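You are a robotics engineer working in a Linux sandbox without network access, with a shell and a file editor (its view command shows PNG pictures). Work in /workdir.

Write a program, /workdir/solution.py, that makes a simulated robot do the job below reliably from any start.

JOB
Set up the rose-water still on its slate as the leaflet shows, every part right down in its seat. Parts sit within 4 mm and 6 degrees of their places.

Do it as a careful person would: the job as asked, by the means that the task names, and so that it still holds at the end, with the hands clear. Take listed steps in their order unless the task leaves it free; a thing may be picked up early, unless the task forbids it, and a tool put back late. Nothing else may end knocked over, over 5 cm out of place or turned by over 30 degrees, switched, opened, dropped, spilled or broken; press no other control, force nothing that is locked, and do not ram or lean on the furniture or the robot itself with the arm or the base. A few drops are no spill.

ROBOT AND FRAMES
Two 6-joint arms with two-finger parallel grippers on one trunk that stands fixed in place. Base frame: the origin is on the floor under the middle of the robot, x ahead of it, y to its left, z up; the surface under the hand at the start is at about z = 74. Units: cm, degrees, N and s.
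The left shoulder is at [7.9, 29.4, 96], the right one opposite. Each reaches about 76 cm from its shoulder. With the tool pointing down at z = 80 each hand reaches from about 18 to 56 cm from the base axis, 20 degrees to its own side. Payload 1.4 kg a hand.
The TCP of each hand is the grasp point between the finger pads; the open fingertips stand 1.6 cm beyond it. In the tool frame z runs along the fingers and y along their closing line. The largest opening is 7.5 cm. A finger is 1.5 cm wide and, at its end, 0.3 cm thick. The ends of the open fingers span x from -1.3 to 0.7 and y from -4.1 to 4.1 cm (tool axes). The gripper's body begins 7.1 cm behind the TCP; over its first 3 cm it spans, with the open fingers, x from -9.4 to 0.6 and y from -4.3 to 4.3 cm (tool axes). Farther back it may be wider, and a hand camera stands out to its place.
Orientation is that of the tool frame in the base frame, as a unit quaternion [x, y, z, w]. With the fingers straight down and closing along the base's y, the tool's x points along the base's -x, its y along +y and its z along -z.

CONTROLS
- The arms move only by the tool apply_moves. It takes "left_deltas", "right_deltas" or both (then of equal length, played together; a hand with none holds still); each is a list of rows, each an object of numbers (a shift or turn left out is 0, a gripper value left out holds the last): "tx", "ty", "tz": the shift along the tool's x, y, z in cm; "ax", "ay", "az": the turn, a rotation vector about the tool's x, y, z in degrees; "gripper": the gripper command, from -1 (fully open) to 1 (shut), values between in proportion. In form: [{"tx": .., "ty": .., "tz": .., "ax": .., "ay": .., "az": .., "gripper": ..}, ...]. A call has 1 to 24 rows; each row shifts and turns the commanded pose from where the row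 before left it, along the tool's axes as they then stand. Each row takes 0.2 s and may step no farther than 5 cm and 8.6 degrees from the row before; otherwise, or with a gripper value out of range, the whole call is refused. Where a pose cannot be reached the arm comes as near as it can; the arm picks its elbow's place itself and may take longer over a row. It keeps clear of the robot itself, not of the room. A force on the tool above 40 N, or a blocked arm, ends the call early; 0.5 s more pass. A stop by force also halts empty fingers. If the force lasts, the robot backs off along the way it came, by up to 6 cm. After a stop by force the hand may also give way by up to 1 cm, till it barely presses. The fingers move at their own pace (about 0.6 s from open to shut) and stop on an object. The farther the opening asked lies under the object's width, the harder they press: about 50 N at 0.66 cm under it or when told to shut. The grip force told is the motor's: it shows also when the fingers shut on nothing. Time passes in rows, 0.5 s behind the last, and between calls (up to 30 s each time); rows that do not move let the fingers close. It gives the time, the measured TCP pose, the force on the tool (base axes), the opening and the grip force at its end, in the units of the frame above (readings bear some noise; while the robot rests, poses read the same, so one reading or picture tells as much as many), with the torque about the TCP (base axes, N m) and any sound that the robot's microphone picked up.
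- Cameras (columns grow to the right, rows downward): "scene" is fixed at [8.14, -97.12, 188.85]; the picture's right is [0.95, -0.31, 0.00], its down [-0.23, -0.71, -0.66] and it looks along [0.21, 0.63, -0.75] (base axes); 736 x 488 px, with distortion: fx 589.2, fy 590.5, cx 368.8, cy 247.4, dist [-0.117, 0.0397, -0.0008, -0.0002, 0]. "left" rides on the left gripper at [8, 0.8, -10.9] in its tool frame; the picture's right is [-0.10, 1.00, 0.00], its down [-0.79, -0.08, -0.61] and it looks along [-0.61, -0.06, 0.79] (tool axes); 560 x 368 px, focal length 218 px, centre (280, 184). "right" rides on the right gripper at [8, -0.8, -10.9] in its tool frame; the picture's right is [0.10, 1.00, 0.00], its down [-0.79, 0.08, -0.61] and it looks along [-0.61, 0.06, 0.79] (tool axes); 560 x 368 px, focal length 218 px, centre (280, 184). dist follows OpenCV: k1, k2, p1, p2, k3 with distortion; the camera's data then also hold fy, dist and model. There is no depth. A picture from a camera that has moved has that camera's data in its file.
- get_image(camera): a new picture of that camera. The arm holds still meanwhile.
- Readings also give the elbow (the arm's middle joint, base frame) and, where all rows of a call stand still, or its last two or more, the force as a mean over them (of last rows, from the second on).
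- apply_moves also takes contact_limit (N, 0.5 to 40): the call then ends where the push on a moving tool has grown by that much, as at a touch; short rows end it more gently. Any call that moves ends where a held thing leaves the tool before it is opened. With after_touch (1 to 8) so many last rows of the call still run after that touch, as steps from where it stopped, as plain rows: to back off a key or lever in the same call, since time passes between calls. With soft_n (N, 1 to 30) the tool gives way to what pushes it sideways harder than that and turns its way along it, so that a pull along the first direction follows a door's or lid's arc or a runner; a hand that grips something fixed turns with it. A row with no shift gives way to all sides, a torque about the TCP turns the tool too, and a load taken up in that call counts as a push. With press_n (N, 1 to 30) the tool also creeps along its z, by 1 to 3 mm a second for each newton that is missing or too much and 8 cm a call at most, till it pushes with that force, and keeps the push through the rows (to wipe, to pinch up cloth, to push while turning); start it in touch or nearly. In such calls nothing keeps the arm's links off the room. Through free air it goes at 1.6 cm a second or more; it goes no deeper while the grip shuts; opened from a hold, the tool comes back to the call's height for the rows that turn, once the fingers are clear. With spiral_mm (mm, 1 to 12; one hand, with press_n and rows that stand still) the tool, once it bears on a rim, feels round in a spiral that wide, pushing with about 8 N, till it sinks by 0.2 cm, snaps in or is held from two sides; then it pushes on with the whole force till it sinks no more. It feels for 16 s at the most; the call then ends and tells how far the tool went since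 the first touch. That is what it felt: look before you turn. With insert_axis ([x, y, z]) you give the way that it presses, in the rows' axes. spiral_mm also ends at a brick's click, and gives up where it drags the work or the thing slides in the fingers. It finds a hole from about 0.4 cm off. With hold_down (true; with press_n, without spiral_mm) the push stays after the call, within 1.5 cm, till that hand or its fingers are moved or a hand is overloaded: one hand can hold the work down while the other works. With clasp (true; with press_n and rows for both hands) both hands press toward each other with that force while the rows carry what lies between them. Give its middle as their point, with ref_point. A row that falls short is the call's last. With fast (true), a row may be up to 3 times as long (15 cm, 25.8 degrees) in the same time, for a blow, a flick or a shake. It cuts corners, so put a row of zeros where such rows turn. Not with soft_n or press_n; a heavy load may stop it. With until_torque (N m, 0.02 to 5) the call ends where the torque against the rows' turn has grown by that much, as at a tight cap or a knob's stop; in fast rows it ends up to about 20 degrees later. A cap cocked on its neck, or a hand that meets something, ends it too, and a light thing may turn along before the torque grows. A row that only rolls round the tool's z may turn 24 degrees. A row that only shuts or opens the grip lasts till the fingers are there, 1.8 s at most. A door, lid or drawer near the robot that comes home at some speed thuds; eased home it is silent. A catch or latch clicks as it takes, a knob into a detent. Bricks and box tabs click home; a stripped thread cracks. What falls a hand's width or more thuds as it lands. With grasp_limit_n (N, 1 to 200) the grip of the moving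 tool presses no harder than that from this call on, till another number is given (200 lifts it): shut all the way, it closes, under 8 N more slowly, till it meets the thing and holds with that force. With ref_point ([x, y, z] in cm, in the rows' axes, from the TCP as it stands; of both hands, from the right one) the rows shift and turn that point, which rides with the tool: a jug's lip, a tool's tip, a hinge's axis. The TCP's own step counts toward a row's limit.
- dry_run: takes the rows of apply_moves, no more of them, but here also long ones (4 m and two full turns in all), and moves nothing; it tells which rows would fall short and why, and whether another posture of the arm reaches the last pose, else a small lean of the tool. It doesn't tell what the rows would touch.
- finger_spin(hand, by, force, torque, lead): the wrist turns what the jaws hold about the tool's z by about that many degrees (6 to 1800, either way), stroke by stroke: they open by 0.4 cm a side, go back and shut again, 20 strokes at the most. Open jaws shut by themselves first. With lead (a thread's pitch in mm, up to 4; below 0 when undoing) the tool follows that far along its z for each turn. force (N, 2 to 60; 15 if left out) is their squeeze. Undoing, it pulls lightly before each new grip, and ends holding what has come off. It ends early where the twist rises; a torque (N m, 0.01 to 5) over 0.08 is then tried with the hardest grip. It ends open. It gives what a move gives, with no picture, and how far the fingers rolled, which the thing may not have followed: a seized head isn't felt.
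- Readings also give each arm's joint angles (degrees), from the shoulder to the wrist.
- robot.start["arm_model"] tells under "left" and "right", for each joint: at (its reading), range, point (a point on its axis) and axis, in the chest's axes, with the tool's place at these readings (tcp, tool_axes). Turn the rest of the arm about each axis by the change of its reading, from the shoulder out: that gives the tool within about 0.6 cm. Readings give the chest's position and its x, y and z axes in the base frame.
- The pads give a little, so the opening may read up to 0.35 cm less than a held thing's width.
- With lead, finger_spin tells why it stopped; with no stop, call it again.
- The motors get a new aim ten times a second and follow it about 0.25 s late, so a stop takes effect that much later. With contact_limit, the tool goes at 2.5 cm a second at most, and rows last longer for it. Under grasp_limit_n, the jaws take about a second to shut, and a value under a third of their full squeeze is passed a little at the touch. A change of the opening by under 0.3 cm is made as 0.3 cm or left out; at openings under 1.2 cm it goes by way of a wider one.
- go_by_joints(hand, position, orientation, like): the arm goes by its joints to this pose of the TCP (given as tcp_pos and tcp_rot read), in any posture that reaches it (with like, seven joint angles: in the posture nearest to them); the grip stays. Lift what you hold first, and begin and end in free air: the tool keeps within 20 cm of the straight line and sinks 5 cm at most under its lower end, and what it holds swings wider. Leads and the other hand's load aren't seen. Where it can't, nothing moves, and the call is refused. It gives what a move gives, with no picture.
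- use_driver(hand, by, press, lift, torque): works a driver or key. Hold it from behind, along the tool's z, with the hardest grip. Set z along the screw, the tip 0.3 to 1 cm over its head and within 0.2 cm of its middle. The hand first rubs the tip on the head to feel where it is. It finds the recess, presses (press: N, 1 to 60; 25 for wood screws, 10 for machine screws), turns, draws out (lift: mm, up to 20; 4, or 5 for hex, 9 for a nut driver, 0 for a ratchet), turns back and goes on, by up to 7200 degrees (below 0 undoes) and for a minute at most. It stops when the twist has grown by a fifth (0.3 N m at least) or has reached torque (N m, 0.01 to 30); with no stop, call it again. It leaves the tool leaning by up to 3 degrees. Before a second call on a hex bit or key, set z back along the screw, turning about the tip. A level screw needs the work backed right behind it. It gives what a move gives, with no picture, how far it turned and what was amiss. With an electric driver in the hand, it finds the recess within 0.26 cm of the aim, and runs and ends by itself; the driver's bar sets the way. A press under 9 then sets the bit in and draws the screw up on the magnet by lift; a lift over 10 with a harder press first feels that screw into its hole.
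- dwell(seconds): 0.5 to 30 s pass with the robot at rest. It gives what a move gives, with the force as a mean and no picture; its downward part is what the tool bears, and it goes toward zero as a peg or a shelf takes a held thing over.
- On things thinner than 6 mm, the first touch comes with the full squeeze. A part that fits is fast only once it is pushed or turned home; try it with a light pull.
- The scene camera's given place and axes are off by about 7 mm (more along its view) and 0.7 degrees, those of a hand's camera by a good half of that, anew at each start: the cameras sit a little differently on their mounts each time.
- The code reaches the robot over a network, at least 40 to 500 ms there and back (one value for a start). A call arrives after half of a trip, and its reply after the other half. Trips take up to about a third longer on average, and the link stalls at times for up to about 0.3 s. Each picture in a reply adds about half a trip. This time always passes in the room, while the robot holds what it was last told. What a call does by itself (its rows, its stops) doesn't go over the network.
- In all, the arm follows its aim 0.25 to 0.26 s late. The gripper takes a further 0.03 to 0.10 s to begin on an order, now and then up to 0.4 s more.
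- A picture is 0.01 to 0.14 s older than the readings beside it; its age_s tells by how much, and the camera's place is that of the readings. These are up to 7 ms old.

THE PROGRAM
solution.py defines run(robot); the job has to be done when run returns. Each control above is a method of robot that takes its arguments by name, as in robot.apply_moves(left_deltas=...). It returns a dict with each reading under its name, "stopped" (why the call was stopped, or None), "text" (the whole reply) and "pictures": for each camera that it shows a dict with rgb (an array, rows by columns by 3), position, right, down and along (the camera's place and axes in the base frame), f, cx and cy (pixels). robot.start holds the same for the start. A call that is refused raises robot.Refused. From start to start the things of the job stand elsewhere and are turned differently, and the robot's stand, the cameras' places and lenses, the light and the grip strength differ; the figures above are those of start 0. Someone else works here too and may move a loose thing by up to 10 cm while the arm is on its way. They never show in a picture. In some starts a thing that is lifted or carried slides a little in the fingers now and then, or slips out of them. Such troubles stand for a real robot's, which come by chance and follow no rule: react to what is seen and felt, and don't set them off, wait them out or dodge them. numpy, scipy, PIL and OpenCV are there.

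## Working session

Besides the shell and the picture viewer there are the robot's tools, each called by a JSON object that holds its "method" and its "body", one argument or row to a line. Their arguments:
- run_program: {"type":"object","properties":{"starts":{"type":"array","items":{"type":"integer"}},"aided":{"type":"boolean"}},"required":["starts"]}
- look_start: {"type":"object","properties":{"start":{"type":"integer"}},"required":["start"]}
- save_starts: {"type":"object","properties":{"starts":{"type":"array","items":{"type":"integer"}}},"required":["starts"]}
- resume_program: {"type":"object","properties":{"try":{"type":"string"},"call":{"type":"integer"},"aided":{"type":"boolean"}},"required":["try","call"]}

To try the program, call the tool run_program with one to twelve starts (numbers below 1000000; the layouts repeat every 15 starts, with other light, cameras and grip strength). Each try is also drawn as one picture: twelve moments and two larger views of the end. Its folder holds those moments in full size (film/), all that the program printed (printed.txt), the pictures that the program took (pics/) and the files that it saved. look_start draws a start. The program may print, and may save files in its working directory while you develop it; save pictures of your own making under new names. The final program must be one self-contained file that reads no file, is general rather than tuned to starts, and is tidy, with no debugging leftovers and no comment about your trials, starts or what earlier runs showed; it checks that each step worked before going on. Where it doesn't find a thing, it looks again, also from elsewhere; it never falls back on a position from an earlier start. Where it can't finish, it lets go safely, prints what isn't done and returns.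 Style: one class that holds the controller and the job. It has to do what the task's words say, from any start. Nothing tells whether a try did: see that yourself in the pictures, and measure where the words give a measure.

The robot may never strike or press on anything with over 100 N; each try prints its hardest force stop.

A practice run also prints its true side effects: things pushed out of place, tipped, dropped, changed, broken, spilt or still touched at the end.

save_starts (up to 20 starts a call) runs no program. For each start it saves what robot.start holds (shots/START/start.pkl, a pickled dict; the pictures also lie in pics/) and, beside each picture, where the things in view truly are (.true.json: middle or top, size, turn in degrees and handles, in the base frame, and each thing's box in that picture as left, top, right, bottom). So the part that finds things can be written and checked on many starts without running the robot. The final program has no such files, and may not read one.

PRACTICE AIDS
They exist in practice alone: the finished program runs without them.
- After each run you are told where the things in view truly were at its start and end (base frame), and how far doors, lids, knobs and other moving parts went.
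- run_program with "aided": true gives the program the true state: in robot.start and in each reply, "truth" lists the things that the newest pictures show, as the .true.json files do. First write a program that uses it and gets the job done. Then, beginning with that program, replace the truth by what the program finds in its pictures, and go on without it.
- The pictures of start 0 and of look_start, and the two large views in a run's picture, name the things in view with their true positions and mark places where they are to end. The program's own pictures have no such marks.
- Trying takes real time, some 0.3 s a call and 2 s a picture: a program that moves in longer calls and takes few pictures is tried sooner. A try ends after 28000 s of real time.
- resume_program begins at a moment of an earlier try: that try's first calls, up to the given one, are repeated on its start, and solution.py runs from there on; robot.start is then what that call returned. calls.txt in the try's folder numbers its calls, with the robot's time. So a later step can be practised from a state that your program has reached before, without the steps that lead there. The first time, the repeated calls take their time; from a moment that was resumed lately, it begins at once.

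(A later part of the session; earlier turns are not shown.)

```bash
cd /workdir && cat src/a_geo.py src/b_models.py src/c_arm.py
```

```text
"""Sets up the rose-water still on its slate in the order of the leaflet.

Every part has a small solid model. The hand cameras' pictures are matched against the models' edges, and one
Kalman filter keeps both the parts' poses and the arms' own errors. A planner picks grasps and paths that keep
clear of everything seen. Each part is lined up over its seat under both cameras, lowered, let go and checked.
Units are cm and degrees; twists hold cm and radians.
"""
from types import SimpleNamespace as Record

import cv2
import numpy as np
from scipy.linalg import block_diag
from scipy.ndimage import maximum_filter, maximum_filter1d
from scipy.sparse.csgraph import dijkstra
from scipy.spatial import ConvexHull, cKDTree
from scipy.spatial.transform import Rotation

X, Y, Z = np.eye(3)
inv, norm = np.linalg.inv, np.linalg.norm


# ---------------------------------------------------------------------------------------------------- poses

def unit(v):
    v = np.asarray(v, float)
    return v / np.maximum(norm(v, axis=-1, keepdims=True), 1e-12)


def skew(v):
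    return np.cross(np.eye(3), v)


def turn(axis, degrees):
    """The rotation about an axis, or one for each angle of an array."""
    K, a = skew(unit(axis)), np.radians(degrees)[..., None, None]
    return np.eye(3) + np.sin(a) * K + (1 - np.cos(a)) * (K @ K)


def pose(p=(0, 0, 0), R=np.eye(3)):
    p, R = np.asarray(p, float), np.asarray(R)
    T = np.zeros(np.broadcast_shapes(p.shape[:-1], R.shape[:-2]) + (4, 4))
    T[..., :3, :3], T[..., :3, 3], T[..., 3, 3] = R, p, 1
    return T


def spin(degrees):
    return pose(R=turn(Z, degrees))


def carry(T, points):
    return np.asarray(points, float) @ np.swapaxes(T[..., :3, :3], -1, -2) + T[..., None, :3, 3]


def twist(v, pivot=np.zeros(3)):
    R = Rotation.from_rotvec(v[3:]).as_matrix()
    return pose(v[:3] + pivot - R @ pivot, R)


def untwist(T):
    return np.r_[T[:3, 3], Rotation.from_matrix(T[:3, :3]).as_rotvec()]


def adjoint(T):
    R = T[:3, :3]
    return np.block([[R, skew(T[:3, 3]) @ R], [np.zeros((3, 3)), R]])


def angle(a, b):
    return np.degrees(np.arccos(np.clip((unit(a) * unit(b)).sum(-1), -1, 1)))


def grid(*axes):
    return np.stack(np.meshgrid(*axes, indexing='ij'), -1).reshape(-1, len(axes))


def ring(count):
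    a = (np.arange(count) + 0.5) * 2 * np.pi / count
    return np.c_[np.cos(a), np.sin(a), np.zeros(count)]


def spread(points, spacing):
    """Indices of a subset of the points that lie about so far apart."""
    return np.unique(np.floor(points / spacing).astype(int), axis=0, return_index=True)[1]


# --------------------------------------------------------------------------------------------------- solids

def segment_distance(points, a, b):
    d = b - a
    length2 = (d * d).sum(1)
    along = points @ d.T - (a * d).sum(1)
    t = np.clip(along / length2, 0, 1)
    square = (points ** 2).sum(1)[:, None] - 2 * points @ a.T + (a * a).sum(1) - t * (2 * along - t * length2)
    return np.sqrt(np.maximum(square.min(1), 0))


def lathe(paint, profile, at=(0, 0, 0)):
    """A turned solid; the profile lists radius, height, radius, height ... with the outer side going up."""
    a = np.reshape(np.array(profile, float), (-1, 2))
    b, at = np.roll(a, -1, 0), np.array(at, float)
    real = (a[:, 0] > 0) | (b[:, 0] > 0)
    normal = unit((b - a)[:, ::-1] * [1, -1])
    sharp = (normal * np.roll(normal, 1, 0)).sum(1) < 0.85
    creases, hoops, skin = [], [], []
    for i in np.flatnonzero(real):
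        if sharp[i] and a[i, 0] > 0:
            c = ring(int(14 + 14 * a[i, 0]))
            creases.append(np.c_[at + c * a[i, 0] + Z * a[i, 1], np.cross(Z, c)])
        j = (i + 1) % len(a)
        first = normal[i] if sharp[i] else unit(normal[i] + normal[i - 1])
        last = normal[i] if sharp[j] else unit(normal[i] + normal[j])
        count = int(norm(b[i] - a[i]) / 0.25 + 0.7)
        for k in range(count):
            t = (k + 0.5) / count
            (r, z), n = a[i] + t * (b[i] - a[i]), unit(first + t * (last - first))
            if n[0] > 0.05:
                hoops.append(np.r_[at + Z * z, Z, r, n])
            if k % 2 == 0:
                c = ring(int(5 + 11 * r))
                skin.append(np.c_[at + c * r + Z * z, c * n[0] + Z * n[1]])
    step, low = 0.025, np.array([0, a[:, 1].min() - 1.5])
    size = ((a.max(0) + 1.5 - low) / step).astype(int)
    q = low + (grid(*map(np.arange, size)) + 0.5) * step
    slope = (b[:, 0] - a[:, 0]) / np.where(a[:, 1] == b[:, 1], 1, b[:, 1] - a[:, 1])
    crossed = ((a[:, 1] > q[:, 1:]) != (b[:, 1] > q[:, 1:])) & (q[:, :1] < a[:, 0] + (q[:, 1:] - a[:, 1]) * slope)
    table = (segment_distance(q, a[real], b[real]) * (1 - 2 * (crossed.sum(1) % 2))).reshape(size)

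    def distance(points):
        r, z = np.hypot(points[:, 0] - at[0], points[:, 1] - at[1]) / step, (points[:, 2] - at[2] - low[1]) / step
        i, j = np.minimum(r, size[0] - 1), np.clip(z, 0, size[1] - 1)
        near, beyond = table[i.astype(int), j.astype(int)], np.hypot(r - i, z - j) * step
        return np.where(beyond > 0, np.sqrt(near ** 2 + beyond * (beyond + 2.9)), near)

    return Record(paint=paint, creases=creases, hoops=hoops, skin=skin, distance=distance)


def tube(paint, radius, path):
    """A round bar along a path."""
    path = np.reshape(np.array(path, float), (-1, 3))
    run = np.r_[0, np.cumsum(norm(np.diff(path, axis=0), axis=1))]
    centres = np.array([np.interp(np.arange(0.15, run[-1], 0.35), run, c) for c in path.T]).T
    axes = unit(np.gradient(centres, axis=0))
    u = unit(np.cross(axes, [0.61, 0.53, 0.59]))
    normals = [(c * u + s * np.cross(axes, u))[::2] for c, s, _ in ring(6)]
    return Record(paint=paint, creases=[], hoops=[np.r_[c, a, radius, 1, 0] for c, a in zip(centres, axes)],
                  skin=[np.c_[centres[::2] + radius * n, n] for n in normals],
                  distance=lambda points: segment_distance(points, path[:-1], path[1:]) - radius)


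def block(paint, corners):
    """The convex solid round the corners."""
    corners = np.reshape(np.array(corners, float), (-1, 3))
    hull = ConvexHull(corners)
    planes = hull.equations
    creases, skin = [], []
    for i, face in enumerate(hull.simplices):
        for k, j in enumerate(hull.neighbors[i]):
            if j > i and planes[i, :3] @ planes[j, :3] < 0.9:
                a, b = corners[np.delete(face, k)]
                count = int(norm(b - a) ** 0.75 / 0.3) + 1
                t = (np.arange(count)[:, None] + 0.5) / count
                creases.append(np.c_[a + t * (b - a), np.tile(unit(b - a), (count, 1))])
        a, b, c = corners[face]
        count = int(norm(np.cross(b - a, c - a)) ** 0.9) + 1
        w = (np.arange(1, count + 1)[:, None] * [0.7549, 0.5698] + 0.5) % 1
        w = np.where(w.sum(1, keepdims=True) > 1, 1 - w, w)
        skin.append(np.c_[a + w @ [b - a, c - a], np.tile(planes[i, :3], (count, 1))])
    planes = np.unique(planes.round(6), axis=0)
    low, high = corners.min(0), corners.max(0)

    def distance(points):
        d = (points @ planes[:, :3].T + planes[:, 3]).max(1)
        return np.where(d > 0, np.maximum(d, norm(points - np.clip(points, low, high), axis=1)), d)

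    return Record(paint=paint, creases=creases, hoops=[], skin=skin, distance=distance)


def box(paint, *spans):
    return block(paint, grid(*spans))


def solid(*pieces):
    """Joins pieces into one body with its sharp edges, smooth hoops, surface points and distance function."""
    def distance(points):
        return np.min([p.distance(points) for p in pieces], axis=0)

    def gather(field, width):
        rows = [np.vstack(getattr(p, field) + [np.zeros((0, width))]) for p in pieces]
        return np.vstack(rows), np.repeat([p.paint for p in pieces], [len(r) for r in rows])

    creases, hoops, (skin, paint) = gather('creases', 6)[0], gather('hoops', 9)[0], gather('skin', 6)
    outer = distance(skin[:, :3] + 0.05 * skin[:, 3:]) > 0
    cloud = np.vstack([creases[:, :3], skin[outer, :3]])
    low, high = cloud.min(0), cloud.max(0)
    shells = [np.vstack(p.creases + p.skin)[:, :3] for p in pieces]
    return Record(creases=creases, hoops=hoops, skin=skin[outer], paint=paint[outer], distance=distance, cloud=cloud,
                  shells=[points[ConvexHull(points).vertices] for points in shells],
                  low=low, high=high, centre=(low + high) / 2, radius=norm(cloud - (low + high) / 2, axis=1).max())


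def outline(body, eye):
    """Points and tangents of the edges that a body could show to an eye given in the body's frame."""
    centre, axis, r, nr, nz = np.split(body.hoops, [3, 6, 7, 8], axis=1)
    height = ((eye - centre) * axis).sum(1, keepdims=True)
    out = eye - centre - height * axis
    cos = (r - nz * height / nr) / np.maximum(norm(out, axis=1, keepdims=True), 1e-6)
    rows = [body.creases]
    for side in (1, -1):
        radial = cos * unit(out) + side * np.sqrt(np.maximum(1 - cos ** 2, 0)) * np.cross(axis, unit(out))
        points = centre + r * radial
        rows.append(np.c_[points, unit(np.cross(nr * radial + nz * axis, points - eye))][abs(cos[:, 0]) < 1])
    return np.vstack(rows)


def blocked(body, eye, points, margin=0.0):
    """Whether the body, grown by the margin, stands between each point and the eye (all in the body's frame)."""
    far = norm(eye - points, axis=1)
    ray = (eye - points) / far[:, None] + 1e-9
    a, b = (body.low - margin - 0.1 - points) / ray, (body.high + margin + 0.1 - points) / ray
    t, end = np.maximum(np.minimum(a, b).max(1), 0.1), np.minimum(np.maximum(a, b).min(1), far)
    hit = np.zeros(len(points), bool)
    live = np.flatnonzero(t < end)
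    while len(live):
        d = body.distance(points[live] + t[live, None] * ray[live]) - margin
        hit[live] = d < -0.02
        t[live] += np.maximum(d, 0.08)
        live = live[~hit[live] & (t[live] < end[live])]
    return hit


# ------------------------------------------------------------------------------------------------ the things

TABLE = 74.0
SLATE, SOCKETS, STEPPED, DRILLED, LEAFLET = 'slate base', (90, 210, 330), 'stepped rest', 'drilled rest', 'leaflet'
BURNER, BOTTLE, WICK, CONE = 'spirit burner', 'receiving bottle', 'wick holder', 'steel drip cone'
STOVE, TRIPOD, BOILER, POT = 'black stove ring', 'black tripod', 'copper boiler', 'cooler pot'
SIEVE, COIL, COLUMN, HELMET = 'petal sieve', 'cooling coil', 'petal column', 'copper helmet'
PIPE, DIAL = 'vapour pipe', 'dial thermometer'


def make_leaflet():
    """The leaning card and the space behind it; only its face is matched with pictures."""
    wedge = solid(block('white', [(x, y, z) for x in (-21.05, 21.05) for y, z in ((0, 0), (13.9, 26.3), (19, 0))]))
    wedge.creases = wedge.creases[wedge.creases[:, 1] < 0.1 + wedge.creases[:, 2] * 13.9 / 26.3]
    wedge.skin = wedge.skin[wedge.skin[:, 4] < -0.5]
    return wedge


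def make_bodies():
    """The solid of each thing, standing upright on its origin."""
    turns = np.linspace(0, 4, 57)
    helix = np.c_[3.35 * np.cos(2 * np.pi * turns), 3.35 * np.sin(2 * np.pi * turns), 3.7 + 1.025 * turns]
    feet = [turn(Z, a) @ X * 4.7 for a in SOCKETS]
    return {
        SLATE: solid(
            box('slate', (-14.95, 14.95), (-7.45, 7.45), (0, 1.6)),
            *[lathe('brass', [r, 1.6, r + 0.3, 1.6, r + 0.3, 2.1, r, 2.1], x * X)
              for r, x in ((5.55, -7.5), (2.8, -7.5), (2.0, 8.5))],
            *[lathe('brass', [.42, 1.6, .8, 1.6, .8, 2.6, .66, 2.6, .42, 2.33], f + 8.5 * X) for f in feet]),
        LEAFLET: make_leaflet(),
        STOVE: solid(lathe('black', [5.15, 0, 5.38, 0, 5.38, 7.75, 5.5, 7.75, 5.5, 8, 5.15, 8])),
        TRIPOD: solid(
            lathe('black', [3.4, 10.8, 5.2, 10.8, 5.2, 11.3, 4.6, 11.3, 4.6, 11.8, 4.3, 11.8, 4.3, 11.3, 3.4, 11.3]),
            *[lathe('black', [0, 0, .32, 0, .32, 10.8, 0, 10.8], f) for f in feet]),
        BOILER: solid(
            lathe('copper', [0, 0, 4.95, 0, 4.95, .8, 5.8, .85, 5.95, 1.3, 6.05, 2.8, 5.85, 4.5, 5.5, 5.55, 5.1, 6,
                             4.4, 6.45, 2.95, 7.1, 2.95, 8.8, 2.7, 8.8, 2.7, 7, 2.25, 7, 2.25, 6.7, 0, 6.7]),
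            *[tube('brass', .22, [s * 5.6, -1.4, 4.75, s * 8.05, -1.4, 5.8, s * 8.05, 1.4, 5.8, s * 5.6, 1.4, 4.75])
              for s in (1, -1)]),
        POT: solid(lathe('copper', [.52, 0, 4.12, 0, 4.12, 7.4, 4.2, 7.4, 4.2, 7.6, 3.95, 7.6, 3.95, .3, 1.12, .3,
                                    1.12, 1, .68, 1, .52, .8])),
        DRILLED: solid(box('wood', (-12.25, 12.25), (-3.5, 3.5), (0, 3.4))),
        STEPPED: solid(box('wood', (-10.2, 10.2), (-2.4, 2.4), (0, 1.8)),
                       box('wood', (-10.2, -5.8), (-2.4, 2.4), (0, 6.8))),
        PIPE: solid(
            lathe('copper', [0, 5, .5, 5, .5, 6.2, .65, 6.2, .65, 10.1, .38, 10.1, .3, 9.9, .3, 8, 0, 8], -8 * X),
            lathe('brass', [0, 6.2, .95, 6.2, .95, 6.55, 0, 6.55], -8 * X),
            tube('copper', .57, [-7.4, 0, 7.66, -4, 0, 8, 6.6, 0, 5.4, 7.6, 0, 4.7, 8, 0, 3.55, 8, 0, 1.75]),
            lathe('brass', [0, 1.2, .95, 1.2, .95, 1.55, 0, 1.55], 8 * X),
            lathe('copper', [0, 0, .5, 0, .5, 1.2, 0, 1.2], 8 * X)),
        HELMET: solid(lathe('copper', [0, 0, 2.6, 0, 2.6, .8, 3.05, .8, 3.05, 1, 2.85, 1, 3.4, 1.8, 3.6, 2.3, 3.6, 2.75,
                                       3.4, 3.3, 2.85, 4.1, 2, 4.7, .95, 5.2, .95, 6.8, .77, 6.8, .62, 6.6, .62, 5.2,
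                                       0, 5.2])),
        COLUMN: solid(lathe('copper', [2.35, 0, 2.6, 0, 2.6, .8, 3.05, .8, 3.05, 1, 2.87, 1, 2.87, 5.6, 2.97, 5.6,
                                       2.97, 5.8, 2.68, 5.8, 2.68, 1, 2.35, 1])),
        COIL: solid(
            lathe('copper', [0, 0, .43, 0, .43, 2.6, 0, 2.6]),
            lathe('brass', [0, 2.6, 1, 2.6, 1, 3.2, 0, 3.2]),
            tube('copper', .35, np.vstack([[0.6, 0, 3.05], helix, [0.6, 0, 8.95]])),
            lathe('brass', [0, 8.9, .65, 8.9, .95, 9.4, .95, 11.8, .78, 11.8, .63, 11.6, .63, 10, 0, 10])),
        BURNER: solid(lathe('brass', [0, 0, 2.7, 0, 2.7, 2.1, 2.55, 2.3, 1.2, 2.6, 1.2, 3.2, .9, 3.2, .78, 3.05,
                                      .78, 2, 0, 2])),
        SIEVE: solid(lathe('copper', [0, 0, 2.6, 0, 2.6, .25, 0, .25]),
                     lathe('brass', [0, .25, .35, .25, .35, 1.55, .6, 1.55, .6, 2.7, .52, 2.8, 0, 2.8])),
        BOTTLE: solid(lathe('glass', [0, 0, 1.88, 0, 1.88, 4.25, .92, 5.4, .92, 6.6, .65, 6.6, .65, 4.5, 0, 4.5])),
        DIAL: solid(lathe('steel', [0, 0, .2, 0, .2, 2.1, 1.75, 2.1, 1.75, 3.05, 0, 3.05]),
                    lathe('white', [0, 3, 1.62, 3, 1.62, 3.1, 0, 3.1])),
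        CONE: solid(lathe('steel', [0, 0, .45, 0, .45, 1.8, 1, 1.8, 1, 2, 2, 3, 2, 3.8, 1.88, 3.8, 1.88, 3.1,
                                    .27, 1.9, 0, 1.9])),
        WICK: solid(lathe('brass', [0, 0, .65, 0, .65, 1, 1.1, 1, 1.1, 1.85, .4, 1.85, .4, 2.3, 0, 2.3]),
                    lathe('white', [0, 2.3, .33, 2.3, .33, 2.9, 0, 2.9])),
    }


def make_finger(side):
    """One finger in the tool's frame, with its pad at y = 0."""
    cuts = [[(x, side * y, z) for x in across for y in through] for z, across, through in (
        (1.58, (0, .6), (-.08, .21)), (1, (-.67, .68), (-.06, .28)), (-1.3, (-2.92, .68), (.05, .71)),
        (-6.1, (-7.1, .72), (.34, 2.65)))]
    finger = solid(*[block('black', a + b) for a, b in zip(cuts, cuts[1:])])
    finger.creases = finger.creases[(abs(finger.creases[:, 5]) > 0.1) | (finger.creases[:, 2] > 1.5)]
    return finger


# --------------------------------------------------------------------------------------------------- the arms

UPPER_ARM, FOREARM, FOREARM_BEND, WRIST = 26.4, 25.224, 13.76, 7.4
HAND = np.array([4.41, 0, 16.63])
DOWN = np.diag([-1.0, 1, -1])
LOWEST, HIGHEST = np.array([-85, -60, 21, -85, 18, -114]), np.array([85, 112, 168, 85, 162, 114])
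FINGER_BALLS, HAND_BALLS, ARM_BALLS = 54, 75, 84
STICTION = np.array([0.27, 0.9, 0.75, 0.75, 0.25, 0.3])


def forward(arm, q):
    """The tool's pose at joint angles q, and a point on each joint's axis and its direction."""
    q = np.moveaxis(np.asarray(q, float), -1, 0)
    plane = turn(Z, -arm.side * q[0])
    lower = plane @ turn(Y, q[1] + q[2] + q[3] - 180)
    R = lower @ turn(X, arm.side * (q[4] - 90)) @ turn(Z, arm.side * q[5]) @ DOWN
    shoulder = arm.root + 2 * plane[..., 0]
    elbow = shoulder + UPPER_ARM * (plane @ turn(Y, q[1]))[..., 2]
    wrist = elbow + FOREARM * (plane @ turn(Y, q[1] + q[2] - FOREARM_BEND))[..., 2]
    hand = wrist - WRIST * lower[..., 2]
    points = [arm.root + 0 * hand, shoulder, elbow, wrist, hand, hand]
    axes = [-arm.side * plane[..., 2], *[plane[..., 1]] * 3, arm.side * lower[..., 0], -arm.side * R[..., 2]]
    return pose(hand + R @ HAND, R), np.stack(points, -2), np.stack(axes, -2)


def backward(arm, T):
    """The joint angles for tool poses; nan where they are out of reach."""
    R = T[..., :3, :3]
    hand = T[..., :3, 3] - R @ HAND - arm.root
    heading = np.degrees(np.arctan2(hand[..., 1], hand[..., 0]))
    M = turn(Z, -heading) @ R @ DOWN
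    pitch = np.arctan2(M[..., 0, 2], M[..., 2, 2]) + np.pi
    out = np.hypot(hand[..., 0], hand[..., 1]) - 2 - WRIST * np.sin(pitch)
    up = hand[..., 2] - WRIST * np.cos(pitch)
    cos = (out ** 2 + up ** 2 - UPPER_ARM ** 2 - FOREARM ** 2) / (2 * UPPER_ARM * FOREARM)
    bend = np.arccos(np.where(abs(cos) <= 1, cos, np.nan))
    lean = np.degrees(np.arctan2(out, up) - np.arctan2(FOREARM * np.sin(bend), UPPER_ARM + FOREARM * cos))
    elbow = np.degrees(bend) + FOREARM_BEND
    return np.stack([-arm.side * heading, lean, elbow, np.degrees(pitch) - lean - elbow,
                     90 - arm.side * np.degrees(np.arcsin(np.clip(M[..., 1, 2], -1, 1))),
                     arm.side * np.degrees(np.arctan2(M[..., 1, 0], M[..., 1, 1]))], -1)


def burden(arm, q):
    """Roughly the torque of the arm's own weight on each joint, in N m."""
    T, points, axes = forward(arm, q)
    masses = [(points[..., j:j + 2, :].mean(-2), kg, j) for j, kg in ((1, 1.4), (2, 0.9), (3, 0.45))]
    masses.append((points[..., 4, :] + 6 * T[..., :3, 2], 1.0, 4))
    return sum((axes * np.cross(at[..., None, :] - points, -0.0981 * kg * Z)).sum(-1) * (np.arange(6) <= last)
               for at, kg, last in masses)


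def tool_turn(heading, pitch, roll=0.0):
    """The tool leaning by pitch from straight down toward a heading, with its camera below."""
    return turn(Z, heading) @ turn(Y, -np.asarray(pitch)) @ DOWN @ turn(Z, roll)


def strain(q):
    """How awkward postures are; inf at the joints' ends."""
    spare = np.minimum(q - LOWEST, HIGHEST - q)
    cost = (np.maximum(1 - spare / 14, 0) ** 2).sum(-1) + ((q[..., 4] - 90) / 90) ** 2 + (q[..., 5] / 150) ** 2
    return np.where((spare > 0).all(-1), cost, np.inf)


def hand_balls(side, width):
    """Balls that fill a hand, in the tool's frame: x, y, z, radius and the gap each should keep."""
    balls = []
    for z in (1.47, 0.8, 0.1, -0.7, -1.5, -2.4, -3.5, -4.8, -6.2):
        r, front, back, gap = (np.interp(-z, [-1.6, 1.5, 6.3], v) for v in
                               ([.13, .38, 1.3], [.62, .7, .7], [-.2, -2.9, -7.1], [.3, .5, 1]))
        balls += [(x, s * (width / 2 + r), z, r, gap) for x in np.linspace(back + r, front - r, 3) for s in (1, -1)]
    balls += [(x, y, -8.5, 1.7, 1.2) for x in (-1, -3.3, -5.6, -7.9) for y in (-3.2, 0, 3.2)]
    balls += [(x, 0.1 * side * x, -13 + 0.15 * x, 0.8, 1.2) for x in (0, 1.5, 3, 4.5, 6, 7.5)]
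    return np.array(balls + [(8.6, 0.85 * side, -11.7, 1.45, 1), (-4.4, 0, -12.5, 3.4, 1.5), (-4.4, 0, -16.6, 4.3, 2)])


def link_balls(joints):
    """Balls along the forearm and the upper arm, given the points on the joints' axes."""
    shares = np.array([(0, 0, 1 - t, t) for t in np.linspace(1, 0, 6)] + [(0, t, 1 - t, 0) for t in (.25, .5, .75)])
    centres = shares @ joints[..., :4, :]
    return np.concatenate([centres, np.broadcast_to([4.4, 2], centres.shape[:-1] + (2,))], -1)
```

```bash
cd /workdir && cat src/d_image.py src/e_grips.py src/f_class.py
```

```text
# ------------------------------------------------------------------------------------------------- pictures

def project(view, points):
    return points[..., :2] / np.maximum(points[..., 2:], 1e-3) * view.f + view.middle


def in_frame(view, points):
    pixels = project(view, points)
    return (points[..., 2] > 3) & (pixels > 3).all(-1) & (pixels < view.size - 4).all(-1)


def lookup(image, pixels, *layer):
    """The values at the nearest pixels of an image, or of the given layers of a stack."""
    column, row = (np.clip(pixels[..., i] + 0.5, 0, image.shape[-1 - i] - 1).astype(int) for i in (0, 1))
    return image[(*layer, row, column)]


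def sample(image, pixels):
    flat = pixels.reshape(-1, 2).astype(np.float32)
    padded = np.resize(flat, (len(flat) // 4096 + 1, 4096, 2))
    values = cv2.remap(image, padded, None, cv2.INTER_CUBIC, borderMode=cv2.BORDER_REPLICATE)
    return values.reshape(-1, 3)[:len(flat)].reshape(pixels.shape[:-1] + (3,))


def tones(rgb):
    """Brightness and two colour differences, scaled so that their edges compare."""
    r, g, b = np.moveaxis(cv2.GaussianBlur(rgb.astype(np.float32), (0, 0), 0.5), 2, 0)
    return np.dstack([0.3 * r + 0.55 * g + 0.15 * b, 1.2 * (r - g), 0.9 * (g - b)])


def edge_normals(view, T, edges):
    """Where a body's edge points fall in the picture, and the normals there; T is its pose from the camera."""
    pixels = project(view, carry(T, edges[:, :3]))
    return pixels, unit(project(view, carry(T, edges[:, :3] + 0.01 * edges[:, 3:])) - pixels)[:, ::-1] * [1, -1]


def edge_peaks(image, pixels, normals, reach=4):
    """For each pixel the offsets along its normal at which the picture has an edge, and their weights."""
    t = np.arange(-reach - 1, reach + 1.1, 0.5)
    tangents = normals[:, ::-1] * [1, -1]
    lines = pixels[:, None] + t[:, None] * normals[:, None]
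    left, mid, right = (sample(image, lines + s * tangents[:, None]) for s in (-0.8, 0, 0.8))
    profile = (left + mid + right) / 3
    slope = norm(profile[:, 2:] - profile[:, :-2], axis=2)
    across = 1.6 * norm(right - left, axis=2)[:, 2:-2]
    before, here, after = slope[:, :-2], slope[:, 1:-1], slope[:, 2:]
    floor = 2.5 + 0.04 * np.maximum(profile[:, 2:-2, 0], 0)
    peak = (here > before) & (here >= after) & (here > 0.4 * maximum_filter1d(here, 11, axis=1))
    weight = peak * here ** 2 / (here ** 2 + floor ** 2 + across ** 2) * np.sqrt(here / (here + 4 * floor))
    offset = t[2:-2] + 0.25 * np.clip((after - before) / np.maximum(2 * here - before - after, 1e-6), -1, 1)
    best = np.argsort(-weight, axis=1)[:, :4]
    return np.take_along_axis(offset, best, 1), np.take_along_axis(weight, best, 1)


def edge_maps(view, blur):
    """How clearly each pixel lies on an edge of each of eight directions."""
    if not view.maps:
        gx, gy = cv2.Sobel(view.tones, -1, 1, 0) / 8, cv2.Sobel(view.tones, -1, 0, 1) / 8
        xx, xy, yy = (gx * gx).sum(2), (gx * gy).sum(2), (gy * gy).sum(2)
        floor = (3 + 0.05 * view.tones[..., 0]) ** 2
        along = [xx * np.cos(a) ** 2 + xy * np.sin(2 * a) + yy * np.sin(a) ** 2 for a in np.arange(8) * np.pi / 8]
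        view.maps[0] = np.array([a / (a + floor + 6 * (xx + yy - a)) for a in along], np.float16)
    if blur not in view.maps:
        side = 2 * int(4 * blur + 3) + 1
        view.maps[blur] = np.array([cv2.GaussianBlur(m, (0, 0), blur) - cv2.blur(m, (side, side))
                                    for m in view.maps[0].astype(np.float32)], np.float16)
    return view.maps[blur]


def crowding(pixels):
    """Weights that make each stretch of edge count alike, however many points fall on it."""
    return 1 / cKDTree(pixels).query_ball_point(pixels, 2.5, return_length=True)


def match_edges(sights, covariance, rng, tries=2500):
    """The twist, within a covariance, that best lays a body's edges on the edges of some pictures.

    Each sight is a view, the body's pose from its camera, and the edge points that show there.
    """
    probes = []
    for view, T, edges in sights:
        pixels, normals = edge_normals(view, T, edges)
        weights = crowding(pixels)
        some = rng.random(len(edges)) < weights * 420 / len(sights) / weights.sum()
        heading = np.round(np.arctan2(normals[some, 1], normals[some, 0]) * 8 / np.pi).astype(int) % 8
        probes.append((view, T, edges[some, :3], heading))
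    root = np.linalg.cholesky(covariance + 1e-10 * np.eye(6))
    best, draws = np.zeros((1, 6)), rng.normal(size=(tries, 6))
    for blur in (3.5, 3.5, 2, 2, 2, 1, 1, 1):
        draws = np.vstack([best, draws])
        twists = draws @ root.T
        moves = pose(twists[:, :3], Rotation.from_rotvec(twists[:, 3:]).as_matrix())
        score = np.hstack([lookup(edge_maps(view, blur), project(view, carry(T @ moves, points)), heading)
                           for view, T, points, heading in probes]).mean(1, dtype=np.float32)
        best = draws[np.argsort(0.002 / blur * (draws ** 2).sum(1) - score)[:30]]
        scatter = np.linalg.cholesky(np.cov(best.T) + 1e-4 * np.eye(6))
        draws = best[rng.integers(len(best), size=tries // 3)] + 0.6 * rng.normal(size=(tries // 3, 6)) @ scatter.T
    return root @ best[:4].mean(0)


def pixel_slopes(view, T, points, normals):
    """How far each edge point moves along its normal for each twist of its body."""
    seen = carry(T, points)
    pull = np.c_[normals, -(normals * seen[:, :2]).sum(1) / seen[:, 2]] * view.f / seen[:, 2:] @ T[:3, :3]
    return np.c_[pull, np.cross(points, pull)]


# Each paint's range of brightness, redness and blueness, as logarithms against the table's colour.
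PAINTS = {'slate': (-1.3, -.55, -.18, 0, .15, .42), 'brass': (-1.3, .1, 0, .36, -1.3, -.25),
          'black': (-2.6, -1, -.12, .12, -.2, .35), 'copper': (-2, -.2, .3, 1.4, -.9, .05),
          'wood': (-1.3, -.4, .1, .27, -.3, .02), 'steel': (-1.1, .25, -.15, -.02, .12, .4),
          'glass': (-.55, -.05, -.22, -.07, .17, .35), 'white': (-.1, .4, -.15, -.05, .22, .42),
          'table': (-.45, .2, -.04, .05, -.1, .1)}
CELL, FIELD_CORNER, FIELD_SIZE = 0.5, np.array([22.0, -80]), (148, 320)
CELLS = np.c_[FIELD_CORNER + CELL * grid(*map(np.arange, FIELD_SIZE)), np.full(np.prod(FIELD_SIZE), TABLE)]


def tint(rgb, table):
    r, g, b = np.moveaxis(np.log((cv2.GaussianBlur(rgb.astype(np.float32), (0, 0), 0.6) + 8) / (table + 8)), 2, 0)
    return np.dstack([g, r - g, b - g]).astype(np.float32)


def paint_share(view, paint):
    """How well each pixel fits a paint."""
    low, high = np.array(PAINTS[paint], np.float32).reshape(3, 2).T
    off = (view.tint - np.clip(view.tint, low, high)) / np.float32([0.15, 0.04, 0.07])
    return np.exp(-0.5 * (off ** 2).sum(-1))


def paint_volume(views, paints, levels):
    """For cells over the table, by level, how far the views agree that something with these paints is there."""
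    total = np.zeros((levels, *FIELD_SIZE, 2), np.float32)
    for view in views:
        share = np.max([paint_share(view, paint) for paint in paints], axis=0)
        layer = np.dstack([view.open * (share - 0.3), view.open])
        seen = carry(inv(view.T), CELLS)
        weight = ((seen[:, 2] > 3) * 45 / np.maximum(norm(seen, axis=1), 30)).reshape(*FIELD_SIZE, 1).astype(np.float32)
        camera = np.array([[view.f, 0, view.middle[0]], [0, view.f, view.middle[1]], Z]) @ inv(view.T)[:3]
        for k in range(levels):
            plane = [[0, CELL, FIELD_CORNER[0]], [CELL, 0, FIELD_CORNER[1]], [0, 0, TABLE + k * CELL], Z]
            total[k] += weight * cv2.warpPerspective(layer, camera @ plane, FIELD_SIZE[::-1],
                                                     flags=cv2.INTER_LINEAR | cv2.WARP_INVERSE_MAP)
    return total[..., 0] / (total[..., 1] + 0.4)


def table_top(views):
    """How far each cell lies inside the rim of the table that the views show."""
    bare = cv2.erode(np.uint8(paint_volume(views, ['table'], 1)[0] > 0.2), np.ones((3, 3)))
    labels = cv2.connectedComponents(bare)[1]
    largest = np.argwhere(labels == np.bincount(labels.ravel())[1:].argmax() + 1)[:, ::-1]
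    top = cv2.fillConvexPoly(np.zeros(FIELD_SIZE, np.uint8), cv2.convexHull(largest.astype(np.int32)), 1)
    return cv2.distanceTransform(np.pad(top, 1), cv2.DIST_L2, 5)[1:-1, 1:-1].ravel() * CELL


def paint_fit(volume, body, T):
    """For each cell, how well the body at the pose T over that cell fills a volume and leaves its surround free."""
    skin = body.skin[carry(T, body.skin[:, :3])[:, 2] < (len(volume) - 1) * CELL]
    skin = skin[(np.arange(60) * 0.618 % 1 * len(skin)).astype(int)]
    inside, halo, foot = (carry(T, skin[:, :3] + out * skin[:, 3:]) for out in (-0.1, 1.2, 2.5))
    halo = np.vstack([halo, foot * [1, 1, 0]])
    halo = halo[(body.distance(carry(inv(T), halo)) > 0.9) & (halo[:, 2] > -0.5)]
    fit, padded = 0, np.pad(volume, ((0, 0), (50, 50), (50, 50)))
    for points, weight in ((inside, 1), (halo, -0.75)):
        for i, j, k in np.round(points / CELL).astype(int) + [50, 50, 0]:
            level = padded[np.clip(k, 0, len(volume) - 1)]
            fit = fit + level[i:i + FIELD_SIZE[0], j:j + FIELD_SIZE[1]] * np.float32(weight / len(points))
    return fit


# --------------------------------------------------------------------------------------------- seats and grips

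def step(part, base, x, z, fit, clear, turns=0):
    """A part sits at x, z on its base, enters it by fit, comes down from clear above, and has so many like turns."""
    return Record(part=part, base=base, seat=pose([x, 0, z]), fit=fit, clear=clear, turns=turns)


STEPS = {s.part: s for s in (
    step(BURNER, SLATE, -7.5, 1.6, 0.5, 3), step(BOTTLE, SLATE, 8.5, 1.6, 0.5, 3.5),
    step(WICK, BURNER, 0, 2.2, 1.0, 3.5), step(CONE, BOTTLE, 0, 4.8, 1.8, 4.3),
    step(STOVE, SLATE, -7.5, 1.6, 0.5, 7.5), step(TRIPOD, SLATE, 8.5, 1.6, 1.0, 11, turns=3),
    step(BOILER, STOVE, 0, 7.2, 0.8, 3.3, turns=2), step(POT, TRIPOD, 0, 11.3, 0.5, 3),
    step(SIEVE, BOILER, 0, 7.0, 1.8, 4.3), step(COIL, POT, 0, -1.6, 5.9, 11.5),
    step(COLUMN, BOILER, 0, 8.0, 0.8, 4), step(HELMET, COLUMN, 0, 5.0, 0.8, 3.3),
    step(PIPE, HELMET, 8, 0.6, 1.2, 3.5, turns=1), step(DIAL, PIPE, -8, 8.0, 2.1, 4.2))}

# For things that aren't round: the turn after which they look alike, and the turns that colours can't tell apart.
UNROUND = {SLATE: (360, [0, 180]), LEAFLET: (360, [0]), STEPPED: (360, [0, 180]), DRILLED: (180, [0]), PIPE: (360, [0]),
           BOILER: (180, np.arange(0, 180, 15)), TRIPOD: (120, np.arange(0, 120, 10)), COIL: (90, np.arange(0, 360, 45))}
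ROUNDS = [(LEAFLET, STOVE, TRIPOD), (DRILLED, STEPPED, BOILER, POT), (PIPE, HELMET, COLUMN, COIL, BURNER, BOTTLE),
          (SIEVE, CONE, DIAL, WICK)]
# Where a hand goes to look over the table: heading, distance, height, pitch and the heading that it looks toward.
SURVEY = [(22, 28, 102, 12), (30, 39, 97, 28, -38), (2, 42, 100, 18), (-22, 36, 98, 26, 35), (-28, 38, 102, 24),
          (-45, 30, 102, 12), (-5, 25, 101, 5)]
STANDS = [(PIPE, STEPPED, pose(0.6 * Z)), (WICK, DRILLED, pose([9.75, 0, 2.4])), (WICK, DRILLED, pose([-9.75, 0, 2.4]))]

# Where a part can be held: a frame whose z runs along what is pinched, how far aside the pads meet, their gap.
HOLDS = {
    BURNER: [(pose(1.55 * Z), 0, 5.4)], BOTTLE: [(pose(3.2 * Z), 0, 3.76), (pose(6.05 * Z), 0, 1.84)],
    WICK: [(pose(z * Z), 0, 2.2) for z in (1.6, 1.85)], CONE: [(pose(3.4 * Z), 0, 4)],
    STOVE: [(pose(7 * Z), side * 5.3, 0.3) for side in (1, -1)],
    TRIPOD: [(pose(11.1 * Z), side * 4.3, 1.8) for side in (1, -1)],
    BOILER: [(pose(8.2 * Z), 0, 5.9)], POT: [(pose(6.6 * Z), side * 4.05, 0.22) for side in (1, -1)],
    SIEVE: [(pose(2.25 * Z), 0, 1.2)], COIL: [(pose(10.8 * Z), 0, 1.9), (pose(1.3 * Z), 0, 0.86)],
    COLUMN: [(pose(z * Z), 0, 5.74) for z in (3.5, 5)], HELMET: [(pose(6.1 * Z), 0, 1.9)],
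    PIPE: [(pose([-8, 0, 9.3]), 0, 1.3), (pose([8, 0, 2.7]), 0, 1.14), (pose([0, 0, 7.02], turn(Y, 103.8)), 0, 1.14)],
    DIAL: [(pose(2.6 * Z), 0, 3.5)]}
SQUEEZE = {BOTTLE: 18, CONE: 18, DIAL: 18, WICK: 20, SIEVE: 25}
TIPPY = (COIL, CONE, DIAL)
SPINS, APPROACH, LIFT = 36, 5.5, 4


def make_grips(name):
    """The hand's poses in a part's frame, by spin and kind, with each kind's gap between the pads and its cost."""
    pitches = np.arange(-172, 181, 8) if name in (PIPE, COIL) else np.arange(-110, 111, 5)
    kinds = [(frame, pose(aside * Y, tool_turn(0, pitch)) @ pose([-x, 0, -z]), gap, z ** 2 * 0.5)
             for frame, aside, gap in HOLDS[name] for pitch in pitches for x, z in ((0, 0), (0, 0.6), (0.25, 1.1))]
    frames, local, gaps, costs = map(np.array, zip(*kinds))
    return Record(T=frames @ spin(np.arange(SPINS)[:, None] * 360 / SPINS) @ local, gap=gaps, cost=costs)


def opening(gap, spare=3.0):
    return np.minimum(gap + spare, 7.5)


def resting_poses(name, body):
    """The poses in which a part lies still on a flat top at z = 0, the upright one first."""
    if name == PIPE:
        return [pose(0.8 * Z, turn(X, side)) for side in (90, -90)]
    r, z = np.hypot(*body.cloud[:, :2].T), body.cloud[:, 2]
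    outlines = np.r_[np.c_[r, z], np.c_[-r, z]].round(2)
    hull, weight = ConvexHull(outlines), np.array([0, body.skin[:, 2].mean()])
    poses = {0: np.eye(4)}
    for (a, b), (nr, nz, offset) in zip(outlines[hull.simplices], hull.equations):
        if nr > -0.01 and (weight - a) @ (b - a) > 0 and (weight - b) @ (a - b) > 0 and norm(b - a) > 1:
            tilt = np.degrees(np.arctan2(abs(nr), -nz))
            poses.setdefault(round(tilt / 6), pose(-offset * Z, turn(Y, tilt)))
    return list(poses.values())


def box_distance(points, low, high):
    return norm(points - np.clip(points, low, high), axis=-1)


def ball_distance(points, balls):
    square = (points ** 2).sum(1)[:, None] - 2 * points @ balls[:, :3].T + (balls[:, :3] ** 2).sum(1)
    return (np.sqrt(np.maximum(square, 0)) - balls[:, 3]).min(1)


# ---------------------------------------------------------------------------------------------------- the job

def sigmas(shift, degrees):
    """The covariance of a twist with these spreads, given for all three axes or for each."""
    return np.diag(np.r_[np.broadcast_to(shift, 3), np.radians(np.broadcast_to(degrees, 3))] ** 2)


ARM_ERRORS = [np.diag(np.radians([0.8, 0.8, 0.8, 3.5, 3.5, 2.5]) ** 2),
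              np.diag(np.radians([0.05, 0.06, 0.1, 0.5, 0.7, 0.3]) ** 2),
              sigmas(0.9, 0.9), sigmas(0.07, 0.22), sigmas(0.35, 0.45)]
WANDER = slice(18, 24)


class Setback(Exception):
    """A step didn't go as planned."""


class StillBuilder:
    """Sees, plans and moves for the whole job."""

    def __init__(self, robot):
        self.robot = robot
        self.rng = np.random.default_rng(1)
        self.fingers = {side: make_finger(side) for side in (1, -1)}
        self.palm = solid(box('black', (-9.6, 1), (-6.4, 6.4), (-11, -6)))
        self.things = {name: Record(name=name, body=body, T=None, holder=None, at=slice(60 + 6 * i, 66 + 6 * i))
                       for i, (name, body) in enumerate(make_bodies().items())}
        for name in STEPS:
            self.things[name].grips = make_grips(name)
        self.arms = [Record(name=name, side=side, root=np.array([6, 30 * side, 96.0]), at=slice(at, at + 30),
                            held=None, table=[], sag=np.zeros(6), seen_at=np.eye(4))
                     for name, side, at in (('left', 1, 0), ('right', -1, 30))]
        self.x = np.zeros(60 + 6 * len(self.things))
        self.P = block_diag(*ARM_ERRORS * 2, np.zeros((len(self.x) - 60,) * 2))
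        self.seated, self.inland = [], None
        self.read(robot.start)
        for arm in self.arms:
            arm.aim = arm.q
            arm.mount = inv(forward(arm, arm.q)[0]) @ self.camera_reading(robot.start['pictures'][arm.name])

    # ------------------------------------------------------------------------------------------ what is known
    # The state holds five sixes for each arm (joint offsets, joint give under load, the base's place, a slowly
    # wandering rest and the camera's mount) and a twist for each thing, which rides with the hand that holds it.

    def read(self, reply):
        for arm in self.arms:
            turned = Rotation.from_quat(reply[arm.name + '_tcp_rot']).as_matrix()
            arm.q = backward(arm, pose(reply[arm.name + '_tcp_pos'], turned))
            if np.isnan(arm.q).any():
                arm.q = np.delete(np.array(reply[arm.name + '_joint angles'], float), 2)
            arm.width = reply[arm.name + '_grip_width']
        return reply

    @staticmethod
    def camera_reading(picture):
        axes = np.array([picture['right'], picture['down'], picture['along']], float).T
        return pose(picture['position'], Rotation.from_matrix(axes).as_matrix())

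    def other(self, arm):
        return self.arms[arm is self.arms[0]]

    def posture(self, arm, q):
        """The hand's true pose at joint readings q, and the true points and axes of the joints."""
        offsets, give, base, wander, _ = self.x[arm.at].reshape(5, 6)
        T, points, axes = forward(arm, q + np.degrees(offsets + give * burden(arm, q)))
        base = twist(base, arm.root)
        return base @ T @ twist(wander), carry(base, points), axes

    def hand(self, arm):
        return self.posture(arm, arm.q)[0]

    def joints_for(self, arm, T):
        """The joint readings at which the hand truly has the poses T."""
        offsets, give, base, wander, _ = self.x[arm.at].reshape(5, 6)
        q = backward(arm, inv(twist(base, arm.root)) @ T @ inv(twist(wander)))
        q = np.where(q[..., 2:3] > FOREARM_BEND + 7, q, np.nan) - np.degrees(offsets)
        return q - np.degrees(give * burden(arm, q))

    def hand_link(self, arm, q):
        """The hand's pose, and its twist in the base frame for each change of the state."""
        T, points, axes = self.posture(arm, q)
        joints = np.c_[np.cross(points, axes), axes].T
        A = np.zeros((6, len(self.x)))
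        A[:, arm.at][:, :24] = np.hstack([joints, joints * burden(arm, q), adjoint(pose(arm.root)), adjoint(T)])
        return T, A

    def linked(self, parent, T, at):
        """The pose and twists of something that sits at T on a parent, with its own twist in the state."""
        T, A = parent[0] @ T @ twist(self.x[at]), parent[1].copy()
        A[:, at] = adjoint(T)
        return T, A

    def parent_link(self, arm):
        return self.hand_link(arm, arm.q) if arm else (np.eye(4), np.zeros((6, len(self.x))))

    def place(self, thing):
        return self.hand(thing.holder) @ thing.T if thing.holder else thing.T

    def settle_state(self):
        for thing in self.things.values():
            if thing.T is not None:
                thing.T = thing.T @ twist(self.x[thing.at])
            self.x[thing.at] = 0

    def put(self, thing, T, covariance):
        """Starts a thing's estimate afresh."""
        thing.T = T
        self.P[thing.at], self.P[:, thing.at] = 0, 0
        self.loosen(thing, covariance)

    def loosen(self, thing, covariance):
        self.P[thing.at, thing.at] += covariance

    def hand_over(self, thing, arm):
        """From now on the thing rides with that arm's hand, or with none."""
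        T, A = self.linked(self.parent_link(thing.holder), thing.T, thing.at)
        parent = self.parent_link(arm)
        F = np.eye(len(self.x))
        F[thing.at] = adjoint(inv(T)) @ (A - parent[1])
        self.P = F @ self.P @ F.T
        (arm or thing.holder).held = thing if arm else None
        thing.T, thing.holder = inv(parent[0]) @ T, arm

    def learn(self, A, error, noise):
        """Takes in a measurement that is off by the error and changes by A with the state."""
        gain = self.P @ A.T @ inv(A @ self.P @ A.T + noise)
        self.x += gain @ error
        self.P = self.P - gain @ A @ self.P
```

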